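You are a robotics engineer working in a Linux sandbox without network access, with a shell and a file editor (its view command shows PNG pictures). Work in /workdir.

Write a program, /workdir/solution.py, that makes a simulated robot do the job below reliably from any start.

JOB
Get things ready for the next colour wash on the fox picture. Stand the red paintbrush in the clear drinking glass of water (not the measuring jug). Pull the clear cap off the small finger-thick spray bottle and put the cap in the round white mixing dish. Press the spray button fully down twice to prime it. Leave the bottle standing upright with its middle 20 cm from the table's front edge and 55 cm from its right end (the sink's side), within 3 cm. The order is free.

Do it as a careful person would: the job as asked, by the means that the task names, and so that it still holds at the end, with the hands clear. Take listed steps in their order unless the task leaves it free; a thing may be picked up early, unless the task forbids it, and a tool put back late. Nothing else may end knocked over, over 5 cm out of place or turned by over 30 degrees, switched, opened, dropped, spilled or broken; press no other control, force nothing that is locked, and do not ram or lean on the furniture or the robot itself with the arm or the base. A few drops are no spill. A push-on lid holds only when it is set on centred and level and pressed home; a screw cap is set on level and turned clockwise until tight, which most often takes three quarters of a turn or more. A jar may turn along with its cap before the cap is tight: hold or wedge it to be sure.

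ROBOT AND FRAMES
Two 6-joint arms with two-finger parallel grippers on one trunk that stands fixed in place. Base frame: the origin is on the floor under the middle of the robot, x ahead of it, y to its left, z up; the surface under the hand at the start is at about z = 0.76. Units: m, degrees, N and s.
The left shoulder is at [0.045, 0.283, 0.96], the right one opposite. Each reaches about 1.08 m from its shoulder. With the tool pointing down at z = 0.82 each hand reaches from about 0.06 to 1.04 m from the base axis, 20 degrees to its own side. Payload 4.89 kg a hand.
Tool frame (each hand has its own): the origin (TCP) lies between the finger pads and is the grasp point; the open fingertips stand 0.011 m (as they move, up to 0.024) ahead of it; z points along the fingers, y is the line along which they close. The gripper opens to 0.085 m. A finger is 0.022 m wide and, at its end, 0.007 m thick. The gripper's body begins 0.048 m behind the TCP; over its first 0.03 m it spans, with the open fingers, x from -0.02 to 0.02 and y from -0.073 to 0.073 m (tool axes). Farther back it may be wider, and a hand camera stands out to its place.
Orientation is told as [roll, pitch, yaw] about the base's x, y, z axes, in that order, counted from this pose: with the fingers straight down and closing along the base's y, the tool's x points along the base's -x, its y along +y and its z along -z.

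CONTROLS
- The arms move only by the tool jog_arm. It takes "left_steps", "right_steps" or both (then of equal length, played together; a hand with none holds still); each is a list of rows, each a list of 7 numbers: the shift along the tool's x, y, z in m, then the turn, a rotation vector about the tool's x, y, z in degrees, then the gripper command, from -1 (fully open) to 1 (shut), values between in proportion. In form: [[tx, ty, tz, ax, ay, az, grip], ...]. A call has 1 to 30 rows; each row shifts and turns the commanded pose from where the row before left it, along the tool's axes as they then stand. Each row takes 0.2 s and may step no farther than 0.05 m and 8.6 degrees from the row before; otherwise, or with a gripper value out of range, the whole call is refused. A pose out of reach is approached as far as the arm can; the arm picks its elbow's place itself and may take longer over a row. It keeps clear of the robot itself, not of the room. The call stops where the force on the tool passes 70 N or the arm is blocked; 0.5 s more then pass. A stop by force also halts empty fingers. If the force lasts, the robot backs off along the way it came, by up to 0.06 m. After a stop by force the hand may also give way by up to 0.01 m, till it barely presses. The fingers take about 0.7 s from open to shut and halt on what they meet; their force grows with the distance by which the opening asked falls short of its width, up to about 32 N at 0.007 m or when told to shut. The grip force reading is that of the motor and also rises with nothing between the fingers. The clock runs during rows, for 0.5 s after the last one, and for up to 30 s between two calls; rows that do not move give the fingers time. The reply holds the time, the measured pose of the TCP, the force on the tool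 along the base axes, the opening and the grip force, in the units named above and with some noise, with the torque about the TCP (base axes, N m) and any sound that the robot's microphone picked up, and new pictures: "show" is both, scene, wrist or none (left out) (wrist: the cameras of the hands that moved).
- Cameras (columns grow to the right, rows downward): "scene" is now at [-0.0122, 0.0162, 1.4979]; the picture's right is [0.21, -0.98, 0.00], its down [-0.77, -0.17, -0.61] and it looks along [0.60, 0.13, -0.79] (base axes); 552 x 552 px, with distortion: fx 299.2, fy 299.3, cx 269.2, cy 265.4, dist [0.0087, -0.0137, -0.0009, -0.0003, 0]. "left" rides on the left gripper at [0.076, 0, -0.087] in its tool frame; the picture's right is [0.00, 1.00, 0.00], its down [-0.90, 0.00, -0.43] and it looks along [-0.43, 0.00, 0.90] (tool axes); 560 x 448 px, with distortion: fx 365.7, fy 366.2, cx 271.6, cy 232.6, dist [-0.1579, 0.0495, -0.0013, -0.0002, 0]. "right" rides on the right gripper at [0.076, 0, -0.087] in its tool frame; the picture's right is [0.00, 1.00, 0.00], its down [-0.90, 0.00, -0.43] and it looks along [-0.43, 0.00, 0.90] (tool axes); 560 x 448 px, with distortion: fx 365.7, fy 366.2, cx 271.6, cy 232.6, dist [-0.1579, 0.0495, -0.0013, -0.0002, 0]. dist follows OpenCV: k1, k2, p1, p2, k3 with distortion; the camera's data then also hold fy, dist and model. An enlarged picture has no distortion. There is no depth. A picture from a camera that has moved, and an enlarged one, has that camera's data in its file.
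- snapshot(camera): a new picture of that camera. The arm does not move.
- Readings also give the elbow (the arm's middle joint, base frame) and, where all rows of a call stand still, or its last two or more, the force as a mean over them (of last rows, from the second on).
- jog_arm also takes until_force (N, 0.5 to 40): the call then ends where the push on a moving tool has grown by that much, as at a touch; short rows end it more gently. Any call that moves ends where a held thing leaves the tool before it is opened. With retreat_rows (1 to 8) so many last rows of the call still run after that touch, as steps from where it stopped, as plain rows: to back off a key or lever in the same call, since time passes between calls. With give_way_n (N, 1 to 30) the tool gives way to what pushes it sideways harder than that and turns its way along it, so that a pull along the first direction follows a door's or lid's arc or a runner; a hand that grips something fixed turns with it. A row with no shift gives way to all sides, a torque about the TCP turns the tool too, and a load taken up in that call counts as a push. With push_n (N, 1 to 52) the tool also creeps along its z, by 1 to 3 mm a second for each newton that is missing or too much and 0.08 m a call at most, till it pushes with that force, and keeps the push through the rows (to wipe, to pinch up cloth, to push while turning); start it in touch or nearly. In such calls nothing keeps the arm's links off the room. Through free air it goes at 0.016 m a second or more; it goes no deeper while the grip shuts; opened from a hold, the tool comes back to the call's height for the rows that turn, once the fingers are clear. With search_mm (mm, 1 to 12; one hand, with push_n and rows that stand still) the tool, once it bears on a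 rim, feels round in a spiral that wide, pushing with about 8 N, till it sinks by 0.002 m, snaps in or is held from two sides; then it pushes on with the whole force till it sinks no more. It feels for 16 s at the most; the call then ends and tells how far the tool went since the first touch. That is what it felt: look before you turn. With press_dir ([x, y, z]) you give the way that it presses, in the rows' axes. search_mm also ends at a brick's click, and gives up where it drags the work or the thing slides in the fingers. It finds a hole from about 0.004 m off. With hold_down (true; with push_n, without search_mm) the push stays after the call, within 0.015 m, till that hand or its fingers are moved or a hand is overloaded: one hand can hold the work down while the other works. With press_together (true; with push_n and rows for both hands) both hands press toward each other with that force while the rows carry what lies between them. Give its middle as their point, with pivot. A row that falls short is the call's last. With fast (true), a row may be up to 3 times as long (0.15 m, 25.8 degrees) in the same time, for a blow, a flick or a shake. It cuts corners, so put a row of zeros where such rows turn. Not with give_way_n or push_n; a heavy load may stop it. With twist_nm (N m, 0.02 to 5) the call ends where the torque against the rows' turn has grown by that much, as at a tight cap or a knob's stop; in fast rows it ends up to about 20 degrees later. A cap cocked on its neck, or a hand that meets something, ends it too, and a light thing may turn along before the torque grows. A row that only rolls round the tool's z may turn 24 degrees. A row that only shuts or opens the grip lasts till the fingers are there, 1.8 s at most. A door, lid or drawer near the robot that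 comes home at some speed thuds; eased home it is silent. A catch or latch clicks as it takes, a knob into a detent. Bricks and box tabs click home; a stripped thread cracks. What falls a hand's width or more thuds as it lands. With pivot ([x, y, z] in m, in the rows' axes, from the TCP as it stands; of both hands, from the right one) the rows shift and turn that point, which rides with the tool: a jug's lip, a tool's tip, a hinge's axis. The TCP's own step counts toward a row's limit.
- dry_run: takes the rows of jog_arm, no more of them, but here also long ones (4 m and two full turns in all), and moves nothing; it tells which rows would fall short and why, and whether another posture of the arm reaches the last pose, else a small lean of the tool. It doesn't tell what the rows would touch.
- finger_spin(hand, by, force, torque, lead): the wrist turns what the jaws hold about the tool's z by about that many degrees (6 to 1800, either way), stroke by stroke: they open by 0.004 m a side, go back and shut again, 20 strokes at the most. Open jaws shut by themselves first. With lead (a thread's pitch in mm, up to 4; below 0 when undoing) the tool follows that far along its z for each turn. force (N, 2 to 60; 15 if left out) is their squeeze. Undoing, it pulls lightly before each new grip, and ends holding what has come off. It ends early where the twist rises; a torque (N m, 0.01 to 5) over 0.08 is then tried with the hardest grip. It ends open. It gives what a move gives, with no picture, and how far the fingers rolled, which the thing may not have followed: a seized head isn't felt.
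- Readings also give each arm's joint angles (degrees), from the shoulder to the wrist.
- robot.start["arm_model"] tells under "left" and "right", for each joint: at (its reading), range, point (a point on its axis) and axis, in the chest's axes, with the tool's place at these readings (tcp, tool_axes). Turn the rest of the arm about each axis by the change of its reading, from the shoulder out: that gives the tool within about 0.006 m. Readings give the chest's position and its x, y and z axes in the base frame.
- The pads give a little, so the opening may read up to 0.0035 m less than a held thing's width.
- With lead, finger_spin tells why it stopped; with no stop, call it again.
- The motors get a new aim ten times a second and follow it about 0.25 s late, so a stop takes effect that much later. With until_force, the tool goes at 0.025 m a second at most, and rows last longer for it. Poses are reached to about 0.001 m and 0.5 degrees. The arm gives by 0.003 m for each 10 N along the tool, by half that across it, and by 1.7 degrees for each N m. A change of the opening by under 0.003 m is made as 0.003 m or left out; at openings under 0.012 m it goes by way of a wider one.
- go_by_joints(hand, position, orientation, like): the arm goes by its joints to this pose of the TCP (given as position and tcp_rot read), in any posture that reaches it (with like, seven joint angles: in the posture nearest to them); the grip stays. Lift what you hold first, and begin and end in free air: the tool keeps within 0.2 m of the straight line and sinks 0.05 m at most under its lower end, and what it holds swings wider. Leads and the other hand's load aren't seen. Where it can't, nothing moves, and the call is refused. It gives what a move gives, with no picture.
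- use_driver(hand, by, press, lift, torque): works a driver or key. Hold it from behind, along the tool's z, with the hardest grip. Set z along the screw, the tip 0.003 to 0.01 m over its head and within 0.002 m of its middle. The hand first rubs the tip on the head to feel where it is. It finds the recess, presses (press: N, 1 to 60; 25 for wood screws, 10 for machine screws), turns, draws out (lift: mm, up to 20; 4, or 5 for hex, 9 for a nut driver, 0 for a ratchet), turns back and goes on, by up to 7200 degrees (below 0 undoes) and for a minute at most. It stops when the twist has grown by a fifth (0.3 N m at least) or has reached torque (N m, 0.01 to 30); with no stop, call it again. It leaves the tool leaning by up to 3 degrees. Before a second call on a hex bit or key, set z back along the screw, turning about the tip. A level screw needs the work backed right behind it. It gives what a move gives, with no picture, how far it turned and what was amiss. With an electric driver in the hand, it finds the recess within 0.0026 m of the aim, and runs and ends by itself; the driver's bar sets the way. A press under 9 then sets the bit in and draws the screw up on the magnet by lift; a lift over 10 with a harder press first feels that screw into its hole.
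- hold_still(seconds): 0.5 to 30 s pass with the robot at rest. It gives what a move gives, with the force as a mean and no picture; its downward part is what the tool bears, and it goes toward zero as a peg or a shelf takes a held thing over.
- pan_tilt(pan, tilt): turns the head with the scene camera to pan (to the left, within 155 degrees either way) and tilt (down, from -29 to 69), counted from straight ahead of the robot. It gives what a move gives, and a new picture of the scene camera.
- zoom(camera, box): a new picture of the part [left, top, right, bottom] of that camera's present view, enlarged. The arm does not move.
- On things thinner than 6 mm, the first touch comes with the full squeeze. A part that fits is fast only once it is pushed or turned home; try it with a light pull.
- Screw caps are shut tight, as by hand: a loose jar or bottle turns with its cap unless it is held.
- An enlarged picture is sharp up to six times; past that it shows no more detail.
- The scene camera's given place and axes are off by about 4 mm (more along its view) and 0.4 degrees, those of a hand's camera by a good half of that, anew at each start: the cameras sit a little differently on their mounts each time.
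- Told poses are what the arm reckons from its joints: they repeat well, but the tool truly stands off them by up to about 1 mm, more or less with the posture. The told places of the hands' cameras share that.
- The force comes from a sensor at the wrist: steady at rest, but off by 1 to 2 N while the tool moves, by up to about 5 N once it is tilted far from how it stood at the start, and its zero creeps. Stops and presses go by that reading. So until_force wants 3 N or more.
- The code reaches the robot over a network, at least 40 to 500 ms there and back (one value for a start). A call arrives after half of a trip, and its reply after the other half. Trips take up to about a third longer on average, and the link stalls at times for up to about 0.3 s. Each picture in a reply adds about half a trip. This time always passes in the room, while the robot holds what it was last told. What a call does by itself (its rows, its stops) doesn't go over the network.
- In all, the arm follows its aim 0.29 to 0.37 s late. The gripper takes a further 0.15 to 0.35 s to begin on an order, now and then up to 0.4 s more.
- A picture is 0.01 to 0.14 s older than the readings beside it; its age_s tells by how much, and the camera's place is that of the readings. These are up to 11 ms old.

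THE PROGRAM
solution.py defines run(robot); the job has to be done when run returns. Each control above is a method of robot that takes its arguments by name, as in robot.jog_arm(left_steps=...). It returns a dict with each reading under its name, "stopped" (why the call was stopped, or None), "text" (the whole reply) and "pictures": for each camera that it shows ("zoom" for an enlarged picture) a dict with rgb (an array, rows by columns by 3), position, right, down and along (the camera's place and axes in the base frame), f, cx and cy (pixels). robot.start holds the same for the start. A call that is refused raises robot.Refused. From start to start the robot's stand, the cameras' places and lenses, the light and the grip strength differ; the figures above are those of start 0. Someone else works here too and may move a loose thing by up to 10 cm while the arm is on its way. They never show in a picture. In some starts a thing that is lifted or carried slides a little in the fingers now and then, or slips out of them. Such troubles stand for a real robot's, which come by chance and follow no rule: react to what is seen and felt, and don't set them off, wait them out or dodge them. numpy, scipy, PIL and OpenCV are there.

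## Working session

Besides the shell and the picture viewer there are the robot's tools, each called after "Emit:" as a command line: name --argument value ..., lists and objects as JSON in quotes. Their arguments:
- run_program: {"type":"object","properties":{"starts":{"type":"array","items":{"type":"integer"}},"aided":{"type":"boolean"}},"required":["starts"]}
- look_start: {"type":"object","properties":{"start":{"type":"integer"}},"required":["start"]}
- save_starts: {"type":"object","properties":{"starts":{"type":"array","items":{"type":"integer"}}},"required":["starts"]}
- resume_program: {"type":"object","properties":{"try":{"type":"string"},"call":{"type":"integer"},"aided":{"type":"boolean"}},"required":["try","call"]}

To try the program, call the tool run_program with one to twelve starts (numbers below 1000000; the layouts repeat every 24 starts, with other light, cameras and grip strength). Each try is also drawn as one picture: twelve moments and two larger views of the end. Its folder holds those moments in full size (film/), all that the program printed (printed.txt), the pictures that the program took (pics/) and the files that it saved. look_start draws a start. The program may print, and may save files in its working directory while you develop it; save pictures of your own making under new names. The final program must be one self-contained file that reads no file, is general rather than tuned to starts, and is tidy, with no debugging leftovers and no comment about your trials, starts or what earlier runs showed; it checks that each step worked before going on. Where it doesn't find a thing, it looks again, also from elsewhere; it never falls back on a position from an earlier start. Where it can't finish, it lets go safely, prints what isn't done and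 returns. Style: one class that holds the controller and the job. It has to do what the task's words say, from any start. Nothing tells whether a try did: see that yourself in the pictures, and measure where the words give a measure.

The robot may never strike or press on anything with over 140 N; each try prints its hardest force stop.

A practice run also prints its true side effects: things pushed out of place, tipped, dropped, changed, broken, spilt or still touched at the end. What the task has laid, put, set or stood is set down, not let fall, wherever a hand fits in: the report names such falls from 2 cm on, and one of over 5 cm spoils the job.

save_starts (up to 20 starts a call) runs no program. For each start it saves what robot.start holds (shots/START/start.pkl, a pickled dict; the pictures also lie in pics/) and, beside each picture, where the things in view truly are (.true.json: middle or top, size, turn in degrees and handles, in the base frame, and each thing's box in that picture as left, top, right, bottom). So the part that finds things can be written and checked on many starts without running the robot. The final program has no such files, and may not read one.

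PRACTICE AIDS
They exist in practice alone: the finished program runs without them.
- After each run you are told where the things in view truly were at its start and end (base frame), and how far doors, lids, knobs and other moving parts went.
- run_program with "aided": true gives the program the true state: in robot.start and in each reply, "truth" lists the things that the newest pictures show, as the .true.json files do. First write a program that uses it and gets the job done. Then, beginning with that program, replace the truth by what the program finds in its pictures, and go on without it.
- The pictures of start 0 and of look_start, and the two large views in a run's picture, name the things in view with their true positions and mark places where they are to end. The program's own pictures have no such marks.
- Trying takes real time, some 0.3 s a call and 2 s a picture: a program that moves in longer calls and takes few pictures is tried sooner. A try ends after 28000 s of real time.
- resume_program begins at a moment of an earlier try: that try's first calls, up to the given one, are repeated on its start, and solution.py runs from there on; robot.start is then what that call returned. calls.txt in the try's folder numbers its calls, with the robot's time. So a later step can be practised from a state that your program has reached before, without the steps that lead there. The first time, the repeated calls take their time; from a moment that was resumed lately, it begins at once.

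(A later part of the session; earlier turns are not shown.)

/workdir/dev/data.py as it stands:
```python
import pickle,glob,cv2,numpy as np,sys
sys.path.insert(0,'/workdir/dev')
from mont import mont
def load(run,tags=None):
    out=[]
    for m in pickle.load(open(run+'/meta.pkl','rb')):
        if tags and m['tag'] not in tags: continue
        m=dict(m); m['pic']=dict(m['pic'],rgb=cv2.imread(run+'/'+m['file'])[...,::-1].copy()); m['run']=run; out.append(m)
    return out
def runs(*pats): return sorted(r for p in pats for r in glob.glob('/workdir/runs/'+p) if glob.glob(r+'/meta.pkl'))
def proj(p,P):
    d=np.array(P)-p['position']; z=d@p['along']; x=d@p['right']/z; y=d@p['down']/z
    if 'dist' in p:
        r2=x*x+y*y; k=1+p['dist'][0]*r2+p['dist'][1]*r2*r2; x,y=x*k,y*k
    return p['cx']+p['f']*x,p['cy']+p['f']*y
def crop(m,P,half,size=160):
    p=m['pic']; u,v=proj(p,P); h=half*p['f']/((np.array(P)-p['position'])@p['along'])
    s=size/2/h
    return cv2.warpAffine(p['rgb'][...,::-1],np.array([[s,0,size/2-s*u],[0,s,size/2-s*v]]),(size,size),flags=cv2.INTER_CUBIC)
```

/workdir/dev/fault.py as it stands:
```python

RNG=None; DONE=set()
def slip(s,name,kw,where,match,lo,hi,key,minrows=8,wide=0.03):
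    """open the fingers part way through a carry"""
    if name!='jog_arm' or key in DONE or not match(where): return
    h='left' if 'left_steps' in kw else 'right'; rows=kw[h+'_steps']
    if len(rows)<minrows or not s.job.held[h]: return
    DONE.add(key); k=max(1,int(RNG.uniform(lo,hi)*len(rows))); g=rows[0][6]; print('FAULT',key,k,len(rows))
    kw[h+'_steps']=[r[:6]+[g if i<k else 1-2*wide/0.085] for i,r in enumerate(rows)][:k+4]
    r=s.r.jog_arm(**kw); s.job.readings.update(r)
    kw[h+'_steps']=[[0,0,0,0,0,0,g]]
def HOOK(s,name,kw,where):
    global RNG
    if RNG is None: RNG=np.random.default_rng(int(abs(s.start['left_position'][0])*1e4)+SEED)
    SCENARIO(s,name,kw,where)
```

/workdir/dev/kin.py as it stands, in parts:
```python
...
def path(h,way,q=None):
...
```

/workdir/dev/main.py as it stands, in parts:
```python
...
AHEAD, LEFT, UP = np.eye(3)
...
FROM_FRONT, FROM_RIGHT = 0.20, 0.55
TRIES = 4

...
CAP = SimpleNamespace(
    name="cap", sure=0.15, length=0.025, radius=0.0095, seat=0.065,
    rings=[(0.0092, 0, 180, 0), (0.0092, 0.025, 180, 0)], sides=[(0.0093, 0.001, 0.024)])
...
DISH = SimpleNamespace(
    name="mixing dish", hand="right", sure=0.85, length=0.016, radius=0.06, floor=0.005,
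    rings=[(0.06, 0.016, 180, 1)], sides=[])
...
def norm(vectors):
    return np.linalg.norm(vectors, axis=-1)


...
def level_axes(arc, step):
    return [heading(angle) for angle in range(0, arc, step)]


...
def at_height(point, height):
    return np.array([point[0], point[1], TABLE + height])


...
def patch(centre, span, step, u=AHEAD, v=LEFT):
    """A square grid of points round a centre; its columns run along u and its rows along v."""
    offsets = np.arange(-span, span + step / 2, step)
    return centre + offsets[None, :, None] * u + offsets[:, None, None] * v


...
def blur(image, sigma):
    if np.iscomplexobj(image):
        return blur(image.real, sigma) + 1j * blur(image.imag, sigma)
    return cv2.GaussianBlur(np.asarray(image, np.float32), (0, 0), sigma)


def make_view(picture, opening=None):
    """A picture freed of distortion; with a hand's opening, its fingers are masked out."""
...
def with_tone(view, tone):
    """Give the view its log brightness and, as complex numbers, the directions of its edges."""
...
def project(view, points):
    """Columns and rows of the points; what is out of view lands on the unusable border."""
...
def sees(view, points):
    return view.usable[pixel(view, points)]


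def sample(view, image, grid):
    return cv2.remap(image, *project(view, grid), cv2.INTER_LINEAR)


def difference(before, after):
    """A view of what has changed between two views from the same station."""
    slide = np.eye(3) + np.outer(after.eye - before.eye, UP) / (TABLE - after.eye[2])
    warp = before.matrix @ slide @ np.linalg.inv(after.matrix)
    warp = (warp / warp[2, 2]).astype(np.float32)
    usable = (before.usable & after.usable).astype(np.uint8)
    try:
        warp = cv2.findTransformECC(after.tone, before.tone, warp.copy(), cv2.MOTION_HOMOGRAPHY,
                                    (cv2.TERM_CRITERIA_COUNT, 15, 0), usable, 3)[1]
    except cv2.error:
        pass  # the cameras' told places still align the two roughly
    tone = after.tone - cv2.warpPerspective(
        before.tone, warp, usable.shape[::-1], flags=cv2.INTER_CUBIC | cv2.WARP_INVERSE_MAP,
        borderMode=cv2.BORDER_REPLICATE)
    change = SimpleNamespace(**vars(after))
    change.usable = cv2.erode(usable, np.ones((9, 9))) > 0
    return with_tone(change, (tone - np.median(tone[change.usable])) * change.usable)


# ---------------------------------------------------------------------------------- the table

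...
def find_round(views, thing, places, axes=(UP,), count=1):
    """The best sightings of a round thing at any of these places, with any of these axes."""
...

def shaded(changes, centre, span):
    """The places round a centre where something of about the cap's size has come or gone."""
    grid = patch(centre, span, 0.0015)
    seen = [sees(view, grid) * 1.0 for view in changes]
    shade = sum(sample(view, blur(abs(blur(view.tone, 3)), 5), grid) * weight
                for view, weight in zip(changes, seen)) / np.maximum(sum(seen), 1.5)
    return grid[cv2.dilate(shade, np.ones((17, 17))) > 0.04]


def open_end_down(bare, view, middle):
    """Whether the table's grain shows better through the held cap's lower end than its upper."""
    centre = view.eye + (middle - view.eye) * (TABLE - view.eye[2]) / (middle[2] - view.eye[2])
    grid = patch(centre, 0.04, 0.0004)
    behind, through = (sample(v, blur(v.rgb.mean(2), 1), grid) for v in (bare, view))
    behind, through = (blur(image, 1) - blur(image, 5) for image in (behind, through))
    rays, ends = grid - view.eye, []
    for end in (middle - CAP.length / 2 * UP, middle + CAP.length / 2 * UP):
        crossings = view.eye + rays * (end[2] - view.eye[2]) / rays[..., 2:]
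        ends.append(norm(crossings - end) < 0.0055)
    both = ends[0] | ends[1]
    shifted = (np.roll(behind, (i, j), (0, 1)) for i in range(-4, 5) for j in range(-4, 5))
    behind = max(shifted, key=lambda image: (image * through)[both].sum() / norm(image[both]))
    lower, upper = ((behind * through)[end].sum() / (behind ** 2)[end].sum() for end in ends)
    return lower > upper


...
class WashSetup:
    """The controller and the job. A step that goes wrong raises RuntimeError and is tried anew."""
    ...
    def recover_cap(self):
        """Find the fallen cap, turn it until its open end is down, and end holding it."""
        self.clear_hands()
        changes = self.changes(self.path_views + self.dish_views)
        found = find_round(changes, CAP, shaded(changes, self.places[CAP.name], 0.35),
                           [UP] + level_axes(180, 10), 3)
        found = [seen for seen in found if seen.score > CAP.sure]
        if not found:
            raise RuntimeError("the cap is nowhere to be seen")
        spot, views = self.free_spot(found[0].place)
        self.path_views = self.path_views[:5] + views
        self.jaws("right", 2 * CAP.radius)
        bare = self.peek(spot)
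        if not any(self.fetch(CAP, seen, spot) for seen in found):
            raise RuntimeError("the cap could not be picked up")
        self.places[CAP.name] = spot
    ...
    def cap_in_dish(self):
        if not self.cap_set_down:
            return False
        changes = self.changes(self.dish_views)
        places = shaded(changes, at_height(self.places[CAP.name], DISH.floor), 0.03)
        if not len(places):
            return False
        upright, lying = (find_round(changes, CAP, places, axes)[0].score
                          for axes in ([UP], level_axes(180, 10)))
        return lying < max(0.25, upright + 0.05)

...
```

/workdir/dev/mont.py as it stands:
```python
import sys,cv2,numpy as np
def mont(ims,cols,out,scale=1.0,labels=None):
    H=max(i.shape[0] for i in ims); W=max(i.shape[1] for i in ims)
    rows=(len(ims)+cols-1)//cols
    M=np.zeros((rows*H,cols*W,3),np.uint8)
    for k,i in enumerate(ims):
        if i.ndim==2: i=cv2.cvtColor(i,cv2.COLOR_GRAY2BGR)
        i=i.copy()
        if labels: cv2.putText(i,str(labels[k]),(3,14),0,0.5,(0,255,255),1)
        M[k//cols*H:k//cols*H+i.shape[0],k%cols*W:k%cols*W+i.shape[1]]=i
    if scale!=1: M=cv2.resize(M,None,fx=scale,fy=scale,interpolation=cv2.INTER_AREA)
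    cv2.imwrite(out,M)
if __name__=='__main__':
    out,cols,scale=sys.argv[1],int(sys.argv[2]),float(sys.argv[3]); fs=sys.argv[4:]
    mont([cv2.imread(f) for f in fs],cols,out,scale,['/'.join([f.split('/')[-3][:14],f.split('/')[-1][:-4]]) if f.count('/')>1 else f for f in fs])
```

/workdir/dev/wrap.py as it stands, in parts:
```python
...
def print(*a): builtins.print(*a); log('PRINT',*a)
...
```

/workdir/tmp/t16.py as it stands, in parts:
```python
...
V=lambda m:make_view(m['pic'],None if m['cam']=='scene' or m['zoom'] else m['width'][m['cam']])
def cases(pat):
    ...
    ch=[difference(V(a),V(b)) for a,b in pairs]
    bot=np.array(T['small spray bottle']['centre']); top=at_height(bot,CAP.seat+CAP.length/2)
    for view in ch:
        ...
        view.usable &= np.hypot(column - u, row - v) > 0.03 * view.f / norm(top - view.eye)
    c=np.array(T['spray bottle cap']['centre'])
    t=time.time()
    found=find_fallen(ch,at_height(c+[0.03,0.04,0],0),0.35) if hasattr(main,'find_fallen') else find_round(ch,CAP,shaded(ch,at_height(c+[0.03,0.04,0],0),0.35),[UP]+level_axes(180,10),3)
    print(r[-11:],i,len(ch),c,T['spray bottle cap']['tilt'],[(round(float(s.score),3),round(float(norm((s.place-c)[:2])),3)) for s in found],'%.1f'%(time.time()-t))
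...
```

```bash
cd /workdir && python3 - <<'EOF'
s=open('dev/main.py').read()
old=s[s.index("    tone = after.tone - cv2.warpPerspective("):s.index("# ---------------------------------------------------------------------------------- the table")]
new='''    earlier = cv2.warpPerspective(
        before.tone, warp, usable.shape[::-1], flags=cv2.INTER_CUBIC | cv2.WARP_INVERSE_MAP,
        borderMode=cv2.BORDER_REPLICATE)
    change = SimpleNamespace(**vars(after))
    change.usable = cv2.erode(usable, np.ones((9, 9))) > 0
    exposure = [np.percentile(tone[change.usable], np.linspace(0.5, 99.5, 34))
                for tone in (earlier, after.tone)]
    tone = after.tone - earlier - np.interp(earlier, exposure[0], exposure[1] - exposure[0])
    return with_tone(change, (tone * change.usable).astype(np.float32))


'''
s=s.replace(old,new)
open('dev/main.py','w').write(s)
EOF
python3 tmp/t16.py '019_*'
```

```text
019_start20 24 7 [ 0.479 -0.123  0.77 ] 90 [(0.258, 0.004), (0.22, 0.029), (0.217, 0.274)] 2.8
019_start25 24 7 [ 0.55  -0.219  0.773] 0 [(0.406, 0.003), (0.176, 0.311), (0.139, 0.02)] 1.2
019_start26 24 7 [ 0.636 -0.244  0.773] 0 [(0.214, 0.003), (0.193, 0.019), (0.138, 0.323)] 1.1
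019_start28 24 7 [ 0.467 -0.181  0.77 ] 90 [(0.367, 0.002), (0.281, 0.022), (0.256, 0.398)] 4.9
019_start28 37 9 [ 0.619 -0.36   0.77 ] 90 [(0.475, 0.002), (0.216, 0.292), (0.215, 0.07)] 7.1
019_start28 50 9 [ 0.397 -0.357  0.77 ] 90 [(0.4, 0.001), (0.221, 0.062), (0.216, 0.028)] 4.9
```

View /workdir/tmp/m.png

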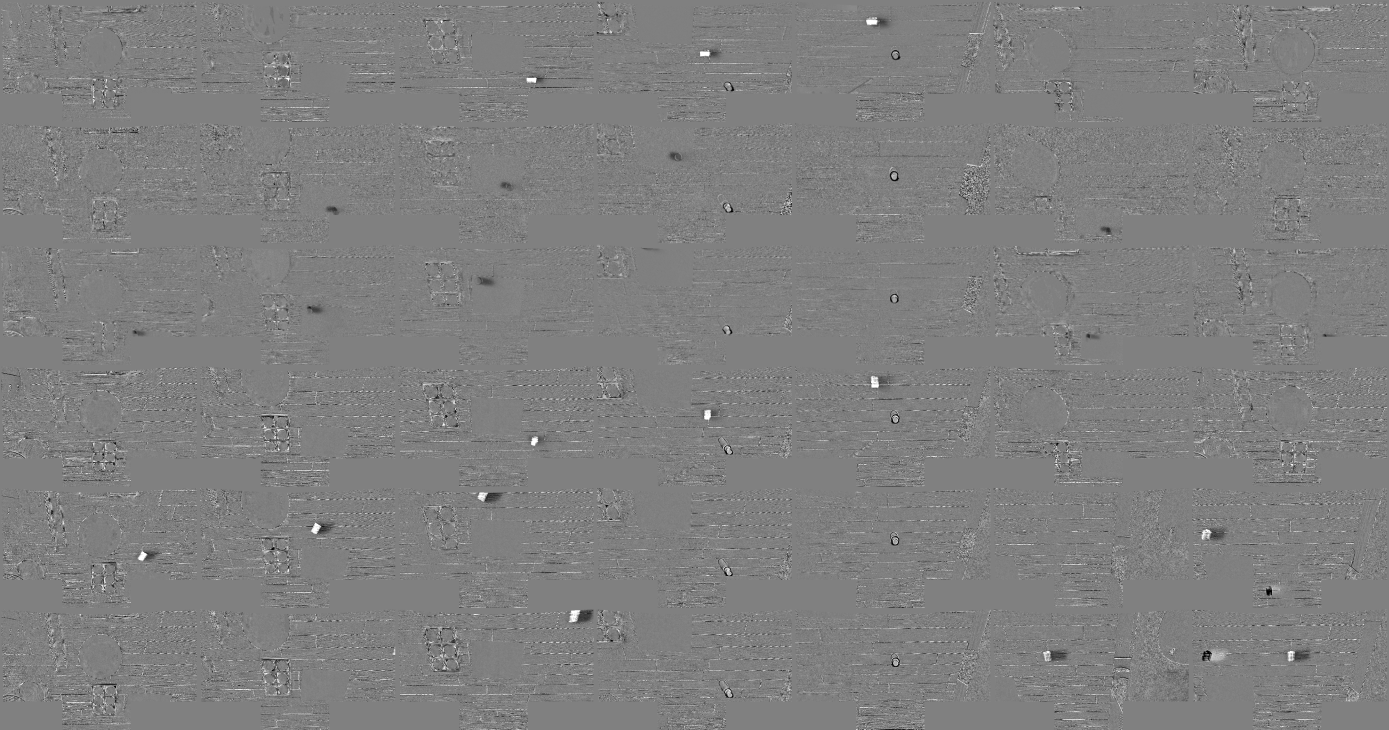

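```bash
cd /workdir && cat > tmp/t17.py <<'EOF'
import sys; sys.path.insert(0,'tmp'); sys.argv=['x']
from t16 import *
for r,i,pairs,T in cases(['019_*']):
    ch=[difference(V(a),V(b)) for a,b in pairs]
    bot=np.array(T['small spray bottle']['centre']); top=at_height(bot,CAP.seat+CAP.length/2)
    for view in ch:
        row, column = np.indices(view.usable.shape); u, v = project(view, top)
        view.usable &= np.hypot(column - u, row - v) > 0.03 * view.f / norm(top - view.eye)
    c=np.array(T['spray bottle cap']['centre']); grid=patch(at_height(c,0),0.35,0.0015); d=norm((grid-c)[...,:2]); out=[]
    for s1,s2 in((3,5),(5,4),(7,3)):
        seen=[sees(v,grid)*1.0 for v in ch]
        S=[sample(v,blur(abs(blur(v.tone*v.usable,s1)),s2),grid)*w for v,w in zip(ch,seen)]
        sh=sum(S)/np.maximum(sum(seen),1.5); k=np.unravel_index((sh*(d<0.05)).argmax(),d.shape)
        out.append('%.3f@%.3f/%.3f'%(sh[d<0.05].max(),d[k],sh[d>0.06].max()))
    print(r[-11:],out)
EOF
python3 tmp/t17.py
```

```text
019_start20 ['0.504@0.003/0.067', '0.465@0.003/0.060', '0.394@0.003/0.050']
019_start25 ['0.113@0.006/0.051', '0.107@0.006/0.047', '0.096@0.007/0.039']
019_start26 ['0.102@0.016/0.043', '0.097@0.016/0.034', '0.088@0.015/0.026']
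019_start28 ['0.717@0.010/0.058', '0.648@0.009/0.047', '0.527@0.009/0.036']
019_start28 ['0.489@0.006/0.139', '0.438@0.006/0.124', '0.354@0.006/0.101']
019_start28 ['0.466@0.008/0.095', '0.415@0.008/0.082', '0.335@0.008/0.067']
```

```bash
cd /workdir && python3 - <<'EOF'
s=open('dev/main.py').read()
old=s[s.index("def shaded("):s.index("def open_end_down")]
new='''def shaded(changes, centre, span):
    """Patches of places where something of the cap's size has come or gone, the clearest first."""
    grid = patch(centre, span, 0.0015)
    seen = [sees(view, grid) * 1.0 for view in changes]
    shade = sum(sample(view, blur(abs(blur(view.tone * view.usable, 5)), 4), grid) * weight
                for view, weight in zip(changes, seen)) / np.maximum(sum(seen), 1.5)
    floor, patches = max(0.035, 0.4 * shade.max()), []
    while shade.max() > floor and len(patches) < 3:
        distance = norm(grid - grid.reshape(-1, 3)[shade.argmax()])
        patches.append(grid[distance < 0.025])
        shade[distance < 0.05] = 0
    return patches


'''
s=s.replace(old,new)
s=s.replace('''        found = find_round(changes, CAP, shaded(changes, self.places[CAP.name], 0.35),
                           [UP] + level_axes(180, 10), 3)
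        found = [seen for seen in found if seen.score > CAP.sure]
''','''        found = [seen for places in shaded(changes, self.places[CAP.name], 0.35)
                 for seen in find_round(changes, CAP, places, [UP] + level_axes(180, 10))
                 if seen.score > CAP.sure]
''')
s=s.replace('''        places = shaded(changes, at_height(self.places[CAP.name], DISH.floor), 0.03)
        if not len(places):
            return False
        upright, lying = (find_round(changes, CAP, places, axes)[0].score
''','''        patches = shaded(changes, at_height(self.places[CAP.name], DISH.floor), 0.03)
        if not patches:
            return False
        upright, lying = (find_round(changes, CAP, patches[0], axes)[0].score
''')
s=s.replace('name="cap", sure=0.15','name="cap", sure=0.12').replace("TRIES = 4","TRIES = 8")
open('dev/main.py','w').write(s)
s=open('tmp/t16.py').read()
s=s.replace("find_round(ch,CAP,shaded(ch,at_height(c+[0.03,0.04,0],0),0.35),[UP]+level_axes(180,10),3)","[s for p in shaded(ch,at_height(c+[0.03,0.04,0],0),0.35) for s in find_round(ch,CAP,p,[UP]+level_axes(180,10))]")
open('tmp/t16.py','w').write(s)
EOF
python3 tmp/t16.py '019_*'; cat tmp/t14.py
```

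```text
019_start20 24 7 [ 0.479 -0.123  0.77 ] 90 [(0.258, 0.004)] 0.8
019_start25 24 7 [ 0.55  -0.219  0.773] 0 [(0.406, 0.003), (0.176, 0.311)] 1.3
019_start26 24 7 [ 0.636 -0.244  0.773] 0 [(0.214, 0.003)] 0.8
019_start28 24 7 [ 0.467 -0.181  0.77 ] 90 [(0.367, 0.002)] 0.8
019_start28 37 9 [ 0.619 -0.36   0.77 ] 90 [(0.475, 0.002)] 1.0
019_start28 50 9 [ 0.397 -0.357  0.77 ] 90 [(0.4, 0.001)] 1.1
import sys,time; sys.path.insert(0,'dev')
from data import load,runs,mont
from main import *
V=lambda m:make_view(m['pic'],None if m['cam']=='scene' or m['zoom'] else m['width'][m['cam']])
ims=[]
for r in runs('018_*'):
    ms=load(r); A=[m for m in ms if 'locate<pull_cap' in m['tag']][-2:]; B=[m for m in ms if 'cap_in_dish' in m['tag']][-2:]
    C=np.array(ms[-1]['truth']['spray bottle cap']['centre'])
    ch=[difference(V(a),V(b)) for a,b in zip(A,B)]
    for v in ch:
        u,w=project(v,C); ims.append(cv2.resize(cv2.getRectSubPix((128+500*v.tone).clip(0,255).astype(np.uint8),(100,100),(float(u),float(w))),None,fx=2,fy=2,interpolation=cv2.INTER_CUBIC))
    sh=[round(float(sample(v,blur(abs(blur(v.tone,3)),5),C[None,None])[0,0]),3) for v in ch]
    null=[round(float(sample(v,blur(abs(blur(v.tone,3)),5),patch(C+[0.04,0,0],0.01,0.002)).max()),3) for v in ch]
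    out=[]
    for h in (0,0.005):
        f=find_round(ch,CAP,patch(at_height(C,h),0.01,0.0015))[0]; l=find_round(ch,CAP,patch(at_height(C,h),0.02,0.0015),[heading(a) for a in range(0,180,10)])[0]
        out.append('%.2f/%.2f %s'%(f.score,l.score,outline_match(ch,CAP,f.place[None],UP,20)[:,0].round(2)))
    m=[m for m in ms if m['tag']=='look<move_cap'][0]; d=search([V(m)],DISH,at_height(C,0),0.007)[0]
    print(r[-2:],sh,null,out,'dish %.2f'%d.score)
mont(ims,6,'tmp/m.png',1)
```

```bash
cd /workdir && cat > tmp/t14.py <<'EOF'
import sys,time; sys.path.insert(0,'dev')
from data import load,runs,mont
from main import *
V=lambda m:make_view(m['pic'],None if m['cam']=='scene' or m['zoom'] else m['width'][m['cam']])
for r in runs(*sys.argv[1:]):
    ms=load(r); A=[m for m in ms if 'locate<pull_cap' in m['tag']][-2:]; B=[m for m in ms if 'cap_in_dish' in m['tag']][-2:]
    if not B: continue
    C=np.array(ms[-1]['truth']['spray bottle cap']['centre'])
    ch=[difference(V(a),V(b)) for a,b in zip(A,B)]
    def mx(c,span):
        g=patch(at_height(c,0.005),span,0.0015); seen=[sees(v,g)*1.0 for v in ch]
        return (sum(sample(v,blur(abs(blur(v.tone*v.usable,5)),4),g)*w for v,w in zip(ch,seen))/np.maximum(sum(seen),1.5)).max()
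    P=shaded(ch,at_height(C,0.005),0.03)
    print(r[-11:],'%.3f null %.3f'%(mx(C,0.03),mx(C+[0.06,0,0],0.02)),len(P),P and ['%.2f'%find_round(ch,CAP,P[0],a)[0].score for a in([UP],level_axes(180,10))])
EOF
python3 tmp/t14.py '018_*' '019_*' '016_*' '017_*'
```

```text
/016_start0 0.092 null 0.028 1 ['0.38', '0.22']
/017_start2 0.097 null 0.009 1 ['0.48', '0.23']
018_start17 0.091 null 0.019 1 ['0.34', '0.26']
018_start20 0.071 null 0.019 1 ['0.27', '0.18']
018_start24 0.088 null 0.013 1 ['0.42', '0.22']
018_start25 0.050 null 0.016 1 ['0.42', '0.19']
018_start26 0.068 null 0.010 1 ['0.21', '0.16']
018_start27 0.092 null 0.011 1 ['0.40', '0.23']
018_start28 0.097 null 0.010 1 ['0.56', '0.22']
018_start29 0.095 null 0.013 1 ['0.46', '0.24']
018_start30 0.082 null 0.006 1 ['0.49', '0.23']
018_start31 0.124 null 0.012 1 ['0.55', '0.34']
019_start20 0.051 null 0.024 1 ['0.17', '0.12']
019_start25 0.058 null 0.011 1 ['0.41', '0.25']
019_start26 0.068 null 0.010 1 ['0.28', '0.17']
```

```bash
cd /workdir && sed -i 's/floor, patches = max(0.035, 0.4/floor, patches = max(0.03, 0.4/' dev/main.py && cat > tmp/sc.py <<'EOF'
SEED=2
def SCENARIO(s,name,kw,where):
    slip(s,name,kw,where,lambda w:w=='move<carry<move_bottle',0.1,0.9,'bottle',minrows=10,wide=0.05)
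    slip(s,name,kw,where,lambda w:w=='move<move_brush',0.05,0.9,'brush',minrows=8)
WashSetup.primed=lambda self:True; WashSetup.cap_in_dish=lambda self:True
EOF
cat dev/main.py dev/wrap.py dev/fault.py tmp/sc.py > solution.py; python3 -c "import solution"
```

```text
(no output)
```

Emit:
run_program --starts '[32,33,34,35]' --aided true

```text
start 32: the program ran to its end; ended at 7694 s after 3049 calls; force stops 0; side effects: atomiser tipped; picture: runs/020_start32/film.png
truly, at the start (base frame, m): red paintbrush middle [0.563, 0.083, 0.764], turned -57.0 degrees; water glass middle [0.79, 0.011, 0.817], turned -90.0 degrees; small spray bottle middle [0.772, -0.082, 0.798], turned -90.0 degrees; spray button middle [0.772, -0.082, 0.841], slid to -0.0 (shut 0.0, open 0.005); table front top [0.345, 0.1, 0.76], turned -90.0 degrees; clear ruler middle [0.612, 0.305, 0.761], turned -60.0 degrees; dark red pen cap middle [0.635, 0.312, 0.764], turned -146.0 degrees; dark red felt pen middle [0.674, 0.254, 0.764], turned -146.0 degrees; scarlet felt pen middle [0.674, 0.322, 0.764], turned -157.0 degrees; salmon pen cap middle [0.677, 0.343, 0.764], turned -145.0 degrees; scarlet pen cap middle [0.646, 0.387, 0.764], turned -157.0 degrees; salmon felt pen middle [0.716, 0.285, 0.764], turned -145.0 degrees; orange felt pen middle [0.732, 0.224, 0.764], turned 28.0 degrees; painted fox card middle [0.68, 0.12, 0.76], turned -92.0 degrees; blank card middle [0.585, -0.2, 0.76], turned -93.0 degrees; pencil middle [0.49, 0.43, 0.764], turned -87.0 degrees
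truly, at the end (base frame, m): red paintbrush middle [0.798, -0.013, 0.857], turned 0.0 degrees; water glass middle [0.79, 0.011, 0.817], turned -90.0 degrees; small spray bottle middle [0.444, -0.055, 0.77], turned -100.0 degrees; spray button middle [0.402, -0.047, 0.77], slid to -0.0 (shut 0.0, open 0.005); table front top [0.345, 0.1, 0.76], turned -90.0 degrees; paper ball middle [0.53, -0.53, 0.775], turned -70.0 degrees; pencil middle [0.49, 0.43, 0.764], turned -87.0 degrees; fan rotor middle [0.748, 0.605, 0.875], turned to 0.0 degrees (shut 0.0, open 360.0); pencil sketch card middle [0.59, 0.478, 0.76], turned -86.0 degrees; sponge middle [0.7, -0.785, 0.926]; scarlet pen cap middle [0.646, 0.387, 0.764], turned -157.0 degrees; clear ruler middle [0.612, 0.305, 0.761], turned -60.0 degrees; dark red pen cap middle [0.635, 0.312, 0.764], turned -146.0 degrees; salmon pen cap middle [0.677, 0.343, 0.764], turned -145.0 degrees; scarlet felt pen middle [0.674, 0.322, 0.764], turned -157.0 degrees
truly, parts that move: spray button slides from 0 (shut) to 5 (open) mm: -0 at the start, -0 to -0 on the way, -0 at the end; fan rotor turns from 0 (shut) to 360 (open) degrees: 0 at the start, 0 to 0 on the way, 0 at the end
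FAULT bottle 15 18
Trouble: the spray bottle slipped out of the fingers.
Trouble: the spray bottle is nowhere to be seen.
Trouble: the spray bottle is nowhere to be seen.
Trouble: the right hand did not arrive: out of reach.
Trouble: the spray bottle is nowhere to be seen.
Trouble: the spray bottle is nowhere to be seen.
Trouble: the right hand did not arrive: out of reach.
Trouble: the right hand did not arrive: out of reach.
Trouble: the spray bottle is nowhere to be seen.
FAULT brush 8 14
Trouble: the red brush slipped out of the fingers.
Trouble: the spray bottle is nowhere to be seen.
Trouble: the spray bottle is nowhere to be seen.
Trouble: the spray bottle is nowhere to be seen.
Trouble: the right hand did not arrive: out of reach.
Trouble: the spray bottle is nowhere to be seen.
Trouble: the spray bottle is nowhere to be seen.
Trouble: the spray bottle is nowhere to be seen.
Trouble: the spray bottle is nowhere to be seen.
Trouble: the spray bottle is nowhere to be seen.
Not done: standing the bottle at its place.

start 33: the program ran to its end; ended at 260 s after 151 calls; force stops 0; side effects: none; picture: runs/020_start33/film.png
truly, at the start (base frame, m): red paintbrush middle [0.563, 0.033, 0.764], turned -57.0 degrees; water glass middle [0.79, -0.039, 0.817], turned -90.0 degrees; small spray bottle middle [0.772, -0.132, 0.798], turned -90.0 degrees; spray button middle [0.772, -0.132, 0.841], slid to -0.0 (shut 0.0, open 0.005); table front top [0.345, 0.05, 0.76], turned -90.0 degrees; blank card middle [0.585, -0.25, 0.76], turned -93.0 degrees; clear ruler middle [0.612, 0.255, 0.761], turned -60.0 degrees; dark red pen cap middle [0.635, 0.262, 0.764], turned -146.0 degrees; spray bottle cap middle [0.772, -0.132, 0.837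], turned -90.0 degrees; dark red felt pen middle [0.674, 0.204, 0.764], turned -146.0 degrees; scarlet felt pen middle [0.673, 0.272, 0.764], turned -157.0 degrees; orange paint pan middle [0.715, -0.242, 0.766], turned -90.0 degrees; yellow paint pan middle [0.715, -0.28, 0.766], turned -50.0 degrees; salmon pen cap middle [0.677, 0.293, 0.764], turned -145.0 degrees; red paint pan middle [0.715, -0.318, 0.766], turned -10.0 degrees; scarlet pen cap middle [0.646, 0.337, 0.764], turned -157.0 degrees
truly, at the end (base frame, m): red paintbrush middle [0.798, -0.062, 0.856], turned 25.0 degrees; water glass middle [0.79, -0.039, 0.817], turned -90.0 degrees; small spray bottle middle [0.42, -0.1, 0.798], turned -179.0 degrees; spray button middle [0.42, -0.1, 0.841], slid to -0.0 (shut 0.0, open 0.005); table front top [0.345, 0.05, 0.76], turned -90.0 degrees; paper ball middle [0.53, -0.58, 0.775], turned -70.0 degrees; fan rotor middle [0.748, 0.555, 0.875], turned to 0.0 degrees (shut 0.0, open 360.0); pencil middle [0.49, 0.38, 0.764], turned -87.0 degrees; pencil sketch card middle [0.59, 0.428, 0.76], turned -86.0 degrees; scarlet pen cap middle [0.646, 0.337, 0.764], turned -157.0 degrees; sponge middle [0.7, -0.835, 0.926]; dark red pen cap middle [0.635, 0.262, 0.764], turned -146.0 degrees
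truly, parts that move: spray button slides from 0 (shut) to 5 (open) mm: -0 at the start, -0 to -0 on the way, -0 at the end; fan rotor turns from 0 (shut) to 360 (open) degrees: 0 at the start, 0 to 0 on the way, 0 at the end; fan switch slides from 0 (shut) to 12 (open) mm: 0 at the start, 0 to 0 on the way, 0 at the end
FAULT bottle 9 18
Trouble: the spray bottle slipped out of the fingers.
FAULT brush 4 14
Trouble: the red brush slipped out of the fingers.
The job is done.

start 34: the program ran to its end; ended at 7147 s after 3100 calls; force stops 0; side effects: atomiser tipped; picture: runs/020_start34/film.png
truly, at the start (base frame, m): red paintbrush middle [0.563, 0.083, 0.764], turned -57.0 degrees; water glass middle [0.79, 0.011, 0.817], turned -90.0 degrees; small spray bottle middle [0.772, -0.082, 0.798], turned -90.0 degrees; spray button middle [0.772, -0.082, 0.841], slid to -0.0 (shut 0.0, open 0.005); table front top [0.345, 0.1, 0.76], turned -90.0 degrees; blank card middle [0.585, -0.2, 0.76], turned -93.0 degrees; red paint pan middle [0.715, -0.268, 0.766], turned -10.0 degrees; paper ball middle [0.53, -0.53, 0.775], turned -70.0 degrees; yellow paint pan middle [0.715, -0.23, 0.766], turned -50.0 degrees; mixing dish middle [0.75, -0.37, 0.769], turned -90.0 degrees; green paint pan middle [0.755, -0.268, 0.766], turned 110.0 degrees; paint tin middle [0.735, -0.23, 0.766], turned -90.0 degrees; orange paint pan middle [0.715, -0.192, 0.766], turned -90.0 degrees; clear ruler middle [0.612, 0.305, 0.761], turned -60.0 degrees; blue paint pan middle [0.755, -0.23, 0.766], turned 70.0 degrees; dark red pen cap middle [0.635, 0.312, 0.764], turned -146.0 degrees
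truly, at the end (base frame, m): red paintbrush middle [0.799, -0.013, 0.857], turned 6.0 degrees; water glass middle [0.79, 0.011, 0.817], turned -90.0 degrees; small spray bottle middle [0.739, -0.124, 0.77], turned 76.0 degrees; spray button middle [0.698, -0.114, 0.77], slid to -0.0 (shut 0.0, open 0.005); table front top [0.345, 0.1, 0.76], turned -90.0 degrees; paper ball middle [0.53, -0.53, 0.775], turned -70.0 degrees; pencil middle [0.49, 0.43, 0.764], turned -87.0 degrees; fan rotor middle [0.748, 0.605, 0.875], turned to 0.0 degrees (shut 0.0, open 360.0); pencil sketch card middle [0.59, 0.478, 0.76], turned -86.0 degrees; sponge middle [0.7, -0.785, 0.926]; scarlet pen cap middle [0.646, 0.387, 0.764], turned -157.0 degrees; clear ruler middle [0.612, 0.305, 0.761], turned -60.0 degrees; dark red pen cap middle [0.635, 0.312, 0.764], turned -146.0 degrees; salmon pen cap middle [0.677, 0.343, 0.764], turned -145.0 degrees; scarlet felt pen middle [0.674, 0.322, 0.764], turned -157.0 degrees
truly, parts that move: spray button slides from 0 (shut) to 5 (open) mm: -0 at the start, -0 to -0 on the way, -0 at the end; fan rotor turns from 0 (shut) to 360 (open) degrees: 0 at the start, 0 to 0 on the way, 0 at the end
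FAULT bottle 2 18
Trouble: the right hand did not arrive: out of reach.
While clearing the right hand: the spray bottle found no firm place to rest
Trouble: the right hand did not arrive: out of reach.
Trouble: the right hand did not arrive: out of reach.
Trouble: the spray bottle is nowhere to be seen.
Trouble: the spray bottle is nowhere to be seen.
Trouble: the spray bottle is nowhere to be seen.
Trouble: the spray bottle is nowhere to be seen.
Trouble: the right hand did not arrive: out of reach.
Trouble: the spray bottle is nowhere to be seen.
FAULT brush 8 14
Trouble: the red brush slipped out of the fingers.
Trouble: the right hand did not arrive: out of reach.
Trouble: the spray bottle is nowhere to be seen.
Trouble: the right hand did not arrive: out of reach.
Trouble: the right hand did not arrive: out of reach.
Trouble: the spray bottle is nowhere to be seen.
Trouble: the spray bottle is nowhere to be seen.
Trouble: the spray bottle is nowhere to be seen.
Trouble: the spray bottle is nowhere to be seen.
Trouble: the spray bottle is nowhere to be seen.
Not done: standing the bottle at its place.

start 35: the program ran to its end; ended at 289 s after 161 calls; force stops 0; side effects: none; picture: runs/020_start35/film.png
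truly, at the start (base frame, m): red paintbrush middle [0.563, 0.034, 0.764], turned -57.0 degrees; water glass middle [0.79, -0.039, 0.817], turned -90.0 degrees; small spray bottle middle [0.772, -0.132, 0.798], turned -90.0 degrees; spray button middle [0.772, -0.132, 0.841], slid to -0.0 (shut 0.0, open 0.005); table front top [0.345, 0.05, 0.76], turned -90.0 degrees; clear ruler middle [0.612, 0.255, 0.761], turned -60.0 degrees; dark red pen cap middle [0.635, 0.262, 0.764], turned -146.0 degrees; dark red felt pen middle [0.673, 0.204, 0.764], turned -146.0 degrees; scarlet felt pen middle [0.673, 0.273, 0.764], turned -157.0 degrees; salmon pen cap middle [0.677, 0.293, 0.764], turned -145.0 degrees; salmon felt pen middle [0.716, 0.235, 0.764], turned -145.0 degrees; scarlet pen cap middle [0.646, 0.337, 0.764], turned -157.0 degrees; orange felt pen middle [0.732, 0.174, 0.764], turned 28.0 degrees; painted fox card middle [0.68, 0.07, 0.76], turned -92.0 degrees; pencil middle [0.49, 0.38, 0.764], turned -87.0 degrees; orange pen cap middle [0.765, 0.112, 0.764], turned 28.0 degrees
truly, at the end (base frame, m): red paintbrush middle [0.797, -0.062, 0.855], turned -4.0 degrees; water glass middle [0.79, -0.039, 0.817], turned -90.0 degrees; small spray bottle middle [0.422, -0.098, 0.798], turned -137.0 degrees; spray button middle [0.422, -0.098, 0.841], slid to -0.0 (shut 0.0, open 0.005); table front top [0.345, 0.05, 0.76], turned -90.0 degrees; fan rotor middle [0.748, 0.555, 0.875], turned to 0.0 degrees (shut 0.0, open 360.0); paper ball middle [0.53, -0.58, 0.775], turned -70.0 degrees; pencil middle [0.49, 0.38, 0.764], turned -87.0 degrees; pencil sketch card middle [0.59, 0.428, 0.76], turned -86.0 degrees; scarlet pen cap middle [0.646, 0.337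, 0.764], turned -157.0 degrees; sponge middle [0.7, -0.835, 0.926]; dark red pen cap middle [0.635, 0.262, 0.764], turned -146.0 degrees; clear ruler middle [0.612, 0.255, 0.761], turned -60.0 degrees
truly, parts that move: spray button slides from 0 (shut) to 5 (open) mm: -0 at the start, -0 to -0 on the way, -0 at the end; fan rotor turns from 0 (shut) to 360 (open) degrees: 0 at the start, 0 to 0 on the way, 0 at the end; fan switch slides from 0 (shut) to 12 (open) mm: 0 at the start, 0 to 0 on the way, 0 at the end
FAULT bottle 13 18
Trouble: the spray bottle slipped out of the fingers.
FAULT brush 11 14
Trouble: the red brush slipped out of the fingers.
The job is done.
```

```bash
cd /workdir; grep -n "FAULT bottle" -A48 runs/020_start32/log.txt | cut -c1-230; echo; grep -n "FAULT bottle" -B3 -A40 runs/020_start34/log.txt | cut -c1-230; du -sh runs; df -h /workdir | tail -1
```

```text
36:PRINT FAULT bottle 15 18
37-26 t47 r 1 [0.4267, -0.0515, 0.8455] [-0.2, -0.1, 90.1] F [0.2, 0.8, -0.9] w 0.0163   move<carry<move_bottle
38-PRINT Trouble: the spray bottle slipped out of the fingers.
39-27 t49 r 1 [0.4267, -0.0515, 0.8454] [-0.2, -0.1, 90.1] F [0.3, 0.6, -0.8] w 0.0384   jaws<release<clear_hands
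40-28 t51 r 4 [0.4263, -0.0519, 0.9256] [-0.2, -0.1, 90.1] F [0.4, 1.2, -0.3] w 0.0384   release<clear_hands
41-29 t52 r 2 [0.4263, -0.0517, 1.0006] [-0.3, -0.1, 90.1] F [1.1, 0.6, -0.4] w 0.0384   move<travel<park<clear_hands
42-30 t56 r 14 [0.4494, -0.5503, 1.1501] [-0.3, -0.2, 90.1] F [0.3, 1.4, -0.2] w 0.0384   move<travel<park<clear_hands
43-31 t57 r 1 [0.4495, -0.55, 1.1497] [-0.2, -0.1, 90.1] F [0.3, 0.9, 0.1] w 0.0384   move<travel<look_down<close_views<locate<bottle_placed
44-32 t59 r 1 [0.4495, -0.55, 1.1497] [-0.2, -0.1, 90.1] F [0.4, 0.8, 0.1] w 0.0851   jaws<look_down<close_views<locate<bottle_placed
45-33 t63 r 14 [0.3178, -0.0326, 1.0002] [-0.2, -0.1, 90.1] F [-0.2, 1.3, 0.1] w 0.0851   move<travel<look<look_down<close_views<locate<bottle_placed
46-34 PIC 12 right look<look_down<close_views<locate<bottle_placed
47-35 t67 r 4 [0.437, -0.0325, 1.0005] [-0.2, 0.0, 90.1] F [-0.6, 1.1, 0.6] w 0.0851   move<travel<look<look_down<close_views<locate<bottle_placed
48-36 PIC 13 right look<look_down<close_views<locate<bottle_placed
49-   SEE find_round spray bottle [(0.37, [0.4702, -0.113, 0.76], [0.0, 0.0, 1.0])] 0.5s
50-   SEE find_round spray bottle [(0.45, [0.4412, -0.0535, 0.76], [-0.98, 0.21, 0.0])] 8.2s
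51-37 t77 r 1 [0.4367, -0.0325, 1.0006] [-0.2, -0.1, 90.1] F [0.1, 1.1, 0.3] w 0.0851   move<travel<look_down<overview<guesses<locate<bottle_placed
52-38 t79 r 4 [0.4363, -0.0327, 1.1205] [-0.2, -0.1, 90.1] F [0.2, 1.2, 0.3] w 0.0851   move<travel<look<look_down<overview<guesses<locate<bottle_placed
53-39 PIC 14 right look<look_down<overview<guesses<locate<bottle_placed
54-   SEE find_round spray bottle [(0.45, [0.4437, -0.1335, 0.76], [0.0, 0.0, 1.0]), (0.45, [0.4732, -0.1125, 0.76], [0.0, 0.0, 1.0])] 0.3s
55-40 t81 r 1 [0.4364, -0.0326, 1.1202] [-0.2, -0.1, 90.1] F [0.3, 1.1, 0.2] w 0.0851   move<travel<look_down<close_views<locate<bottle_placed
56-41 t83 r 5 [0.3338, -0.1141, 1.0004] [-0.3, -0.1, 90.1] F [0.2, 1.5, 0.5] w 0.0851   move<travel<look<look_down<close_views<locate<bottle_placed
57-42 PIC 15 right look<look_down<close_views<locate<bottle_placed
58-43 t85 r 4 [0.4539, -0.1136, 1.0] [0.0, 0.0, 90.1] F [-0.7, 0.9, 0.2] w 0.0851   move<travel<look<look_down<close_views<locate<bottle_placed
59-44 PIC 16 right look<look_down<close_views<locate<bottle_placed
60-   SEE find_round spray bottle [(0.33, [0.4462, -0.1785, 0.76], [0.0, 0.0, 1.0])] 0.5s
61-   SEE find_round spray bottle [(0.37, [0.4237, -0.168, 0.76], [-0.03, -1.0, 0.0])] 8.5s
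62-45 t96 r 1 [0.4537, -0.1135, 1.0] [-0.2, -0.1, 90.1] F [-0.4, 1.0, 0.1] w 0.0851   move<travel<look_down<close_views<locate<bottle_placed
63-46 t98 r 3 [0.3638, -0.0933, 0.9999] [-0.2, -0.1, 90.1] F [0.2, 1.0, -0.2] w 0.0851   move<travel<look<look_down<close_views<locate<bottle_placed
64-47 PIC 17 right look<look_down<close_views<locate<bottle_placed
65-48 t100 r 4 [0.484, -0.0929, 1.0002] [0.0, 0.0, 90.1] F [-0.8, 1.2, -0.4] w 0.0851   move<travel<look<look_down<close_views<locate<bottle_placed
66-49 PIC 18 right look<look_down<close_views<locate<bottle_placed
67-   SEE find_round spray bottle [(0.34, [0.3842, -0.1965, 0.76], [0.0, 0.0, 1.0])] 0.4s
68-   SEE find_round spray bottle [(0.39, [0.4412, -0.052, 0.76], [-0.99, 0.14, 0.0])] 7.7s
69-50 t110 r 1 [0.4841, -0.0927, 1.0001] [-0.2, -0.1, 90.1] F [-0.7, 1.2, -0.1] w 0.0851   move<travel<look_down<close_views<locate<bottle_placed
70-51 t112 r 5 [0.3319, -0.0321, 1.0004] [-0.3, 0.0, 90.1] F [0.1, 0.7, 0.1] w 0.0851   move<travel<look<look_down<close_views<locate<bottle_placed
71-52 PIC 19 right look<look_down<close_views<locate<bottle_placed
72-53 t115 r 4 [0.4514, -0.0326, 1.0002] [-0.2, -0.1, 90.1] F [-0.5, 1.2, -0.3] w 0.0851   move<travel<look<look_down<close_views<locate<bottle_placed
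73-54 PIC 20 right look<look_down<close_views<locate<bottle_placed
74-   SEE find_round spray bottle [(0.37, [0.4717, -0.1135, 0.76], [0.0, 0.0, 1.0])] 0.3s
75-   SEE find_round spray bottle [(0.46, [0.4412, -0.053, 0.76], [-0.99, 0.14, 0.0])] 8.7s
76-55 t129 r 14 [0.4493, -0.551, 1.1503] [-0.2, -0.2, 90.1] F [0.3, 1.2, -0.1] w 0.0851   move<travel<park<scan<guesses<locate<bottle_placed
77-56 PIC 21 zoom enlarge<scene_view<scan<guesses<locate<bottle_placed
78-57 PIC 22 zoom enlarge<scene_view<scan<guesses<locate<bottle_placed
79-58 PIC 23 zoom enlarge<scene_view<scan<guesses<locate<bottle_placed
80-59 PIC 24 zoom enlarge<scene_view<scan<guesses<locate<bottle_placed
81-60 PIC 25 zoom enlarge<scene_view<scan<guesses<locate<bottle_placed
82-61 PIC 26 zoom enlarge<scene_view<scan<guesses<locate<bottle_placed
83-   SEE find_round spray bottle [(0.27, [0.7615, -0.3335, 0.76], [0.0, 0.0, 1.0]), (0.26, [0.889, -0.223, 0.76], [0.0, 0.0, 1.0]), (0.24, [0.703, -0.2165, 0.76], [0.0, 0.0, 1.0])] 0.5s
84-   SEE find_round spray bottle [(0.46, [0.902, 0.0065, 0.76], [0.0, 0.0, 1.0]), (0.36, [0.922, 0.0065, 0.76], [0.0, 0.0, 1.0]), (0.3, [0.8725, 0.007, 0.76], [0.0, 0.0, 1.0])] 0.5s

33-23 t34 r 16 [0.7722, -0.0845, 0.8213] [0.0, 0.0, 89.9] F [-0.6, -0.3, -0.1] w 0.05   feel<move_bottle
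34-24 t35 r 1 [0.7722, -0.0845, 0.8213] [0.0, 0.0, 89.9] F [0.0, 0.0, 0.0] w 0.0196   jaws<grasp<move_bottle
35-25 t37 r 3 [0.7721, -0.0841, 0.8455] [0.0, 0.0, 89.9] F [-0.3, -0.1, -0.6] w 0.0196   move<carry<move_bottle
36:PRINT FAULT bottle 2 18
37-26 t40 r 1 [0.6571, -0.0729, 0.8488] [-0.7, -0.2, 89.9] F [0.9, 0.2, 4.8] w 0.0276   move<carry<move_bottle
38-27 t44 r 12 [0.4231, -0.0526, 0.8482] [-0.7, 0.3, 90.3] F [3.0, -0.5, 7.8] w 0.0276   move<carry<move_bottle
39-PRINT Trouble: the right hand did not arrive: out of reach.
40-28 t44 r 1 [0.4217, -0.0528, 0.8495] [0.4, 0.3, 90.3] F [1.8, -0.9, 6.7] w 0.0276   move<carry<put_back<clear_hands
41-29 t49 r 18 [0.7692, -0.0845, 0.8507] [0.6, -0.2, 90.0] F [-8.2, 0.3, 23.4] w 0.0272   move<carry<put_back<clear_hands
42-30 t50 r 11 [0.7714, -0.0854, 0.8523] [0.4, -0.3, 90.0] F [0.6, -0.4, 2.7] w 0.0264  stopped in row 3 (right hand): the force on the to feel<lower<carry<put_back<clear_hands
43-31 t51 r 11 [0.7714, -0.0857, 0.8571] [0.4, -0.5, 90.0] F [0.5, 0.1, 4.6] w 0.024  stopped in row 2 (right hand): the force on the to feel<lower<carry<put_back<clear_hands
44-32 t52 r 12 [0.7712, -0.086, 0.8601] [0.4, -0.3, 90.0] F [0.3, 0.0, 4.6] w 0.0228  stopped in row 2 (right hand): the force on the to feel<lower<carry<put_back<clear_hands
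45-PRINT While clearing the right hand: the spray bottle found no firm place to rest
46-33 t55 r 1 [0.7711, -0.0856, 0.8616] [0.2, -0.3, 90.0] F [-0.2, -0.2, -0.4] w 0.0452   jaws<release<clear_hands
47-34 t56 r 5 [0.7719, -0.0867, 0.9372] [1.1, -0.4, 90.0] F [0.1, -0.2, -0.3] w 0.0452   release<clear_hands
48-35 t58 r 2 [0.7723, -0.0867, 0.9967] [1.2, -0.3, 90.0] F [-0.1, -0.4, -0.3] w 0.0452   move<travel<park<clear_hands
49-36 t59 r 1 [0.7718, -0.0867, 0.9998] [-0.4, -0.3, 90.0] F [-0.4, -0.7, -0.2] w 0.0452   move<travel<park<clear_hands
50-37 t63 r 15 [0.4467, -0.5478, 1.1496] [-0.3, 0.0, 90.0] F [0.3, 0.3, 0.0] w 0.0452   move<travel<park<clear_hands
51-38 t64 r 1 [0.4498, -0.5505, 1.1506] [0.1, 0.3, 90.0] F [0.1, -0.2, -0.3] w 0.0452   move<travel<park<clear_hands
52-39 t64 r 1 [0.4498, -0.5505, 1.1504] [0.1, 0.2, 90.0] F [-0.3, -0.2, -0.2] w 0.0452   move<travel<look_down<close_views<locate<bottle_placed
53-40 t66 r 1 [0.4498, -0.5505, 1.1504] [0.1, 0.2, 90.0] F [-0.1, -0.4, -0.2] w 0.0852   jaws<look_down<close_views<locate<bottle_placed
54-41 t70 r 14 [0.6638, -0.0655, 0.9991] [0.1, 0.3, 90.0] F [0.6, -0.1, -0.3] w 0.0852   move<travel<look<look_down<close_views<locate<bottle_placed
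55-42 PIC 12 right look<look_down<close_views<locate<bottle_placed
56-43 t72 r 4 [0.7833, -0.066, 0.9994] [0.2, 0.2, 90.0] F [0.3, -0.7, -0.3] w 0.0852   move<travel<look<look_down<close_views<locate<bottle_placed
57-44 PIC 13 right look<look_down<close_views<locate<bottle_placed
58-   SEE find_round spray bottle [(0.4, [0.7335, -0.18, 0.76], [0.0, 0.0, 1.0])] 0.3s
59-   SEE find_round spray bottle [(0.41, [0.735, -0.125, 0.76], [-0.98, 0.21, 0.0])] 7.1s
60-45 t80 r 1 [0.7834, -0.0662, 0.999] [0.1, 0.2, 90.0] F [-0.2, -0.6, -0.4] w 0.0852   move<travel<look_down<close_views<locate<bottle_placed
61-46 t82 r 5 [0.626, -0.1066, 0.9989] [0.0, 0.2, 90.0] F [-0.2, -0.2, -0.6] w 0.0852   move<travel<look<look_down<close_views<locate<bottle_placed
62-47 PIC 14 right look<look_down<close_views<locate<bottle_placed
63-48 t84 r 4 [0.7466, -0.1065, 0.9996] [0.2, 0.2, 90.0] F [0.1, -0.4, 0.4] w 0.0852   move<travel<look<look_down<close_views<locate<bottle_placed
64-49 PIC 15 right look<look_down<close_views<locate<bottle_placed
65-   SEE find_round spray bottle [(0.33, [0.7545, -0.2235, 0.76], [0.0, 0.0, 1.0])] 0.4s
66-   SEE find_round spray bottle [(0.4, [0.734, -0.1265, 0.76], [-0.96, 0.28, 0.0])] 9.5s
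67-50 t95 r 1 [0.7463, -0.1067, 0.9995] [0.1, 0.2, 90.0] F [0.2, -0.8, -0.6] w 0.0852   move<travel<look_down<overview<guesses<locate<bottle_placed
68-51 t97 r 4 [0.7598, -0.0724, 1.1193] [0.0, 0.2, 90.0] F [0.1, -0.6, -0.4] w 0.0852   move<travel<look<look_down<overview<guesses<locate<bottle_placed
69-52 PIC 16 right look<look_down<overview<guesses<locate<bottle_placed
70-   SEE find_round spray bottle [(0.65, [0.7555, -0.191, 0.76], [0.0, 0.0, 1.0]), (0.44, [0.727, -0.182, 0.76], [0.0, 0.0, 1.0])] 0.4s
71-53 t98 r 1 [0.7598, -0.0727, 1.1193] [0.1, 0.2, 90.0] F [0.2, -0.5, -0.2] w 0.0852   move<travel<look_down<close_views<locate<bottle_placed
72-54 t100 r 5 [0.6463, -0.1723, 0.9999] [0.0, 0.1, 90.0] F [0.1, -0.4, 0.4] w 0.0852   move<travel<look<look_down<close_views<locate<bottle_placed
73-55 PIC 17 right look<look_down<close_views<locate<bottle_placed
74-56 t102 r 4 [0.7669, -0.1724, 0.9991] [0.2, 0.2, 90.0] F [-0.1, -0.4, 0.2] w 0.0852   move<travel<look<look_down<close_views<locate<bottle_placed
75-57 PIC 18 right look<look_down<close_views<locate<bottle_placed
76-   SEE find_round spray bottle [(0.44, [0.7625, -0.241, 0.76], [0.0, 0.0, 1.0])] 0.3s
4.0G	runs
/dev/vda        252G  5.5G   76G   7% /
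```

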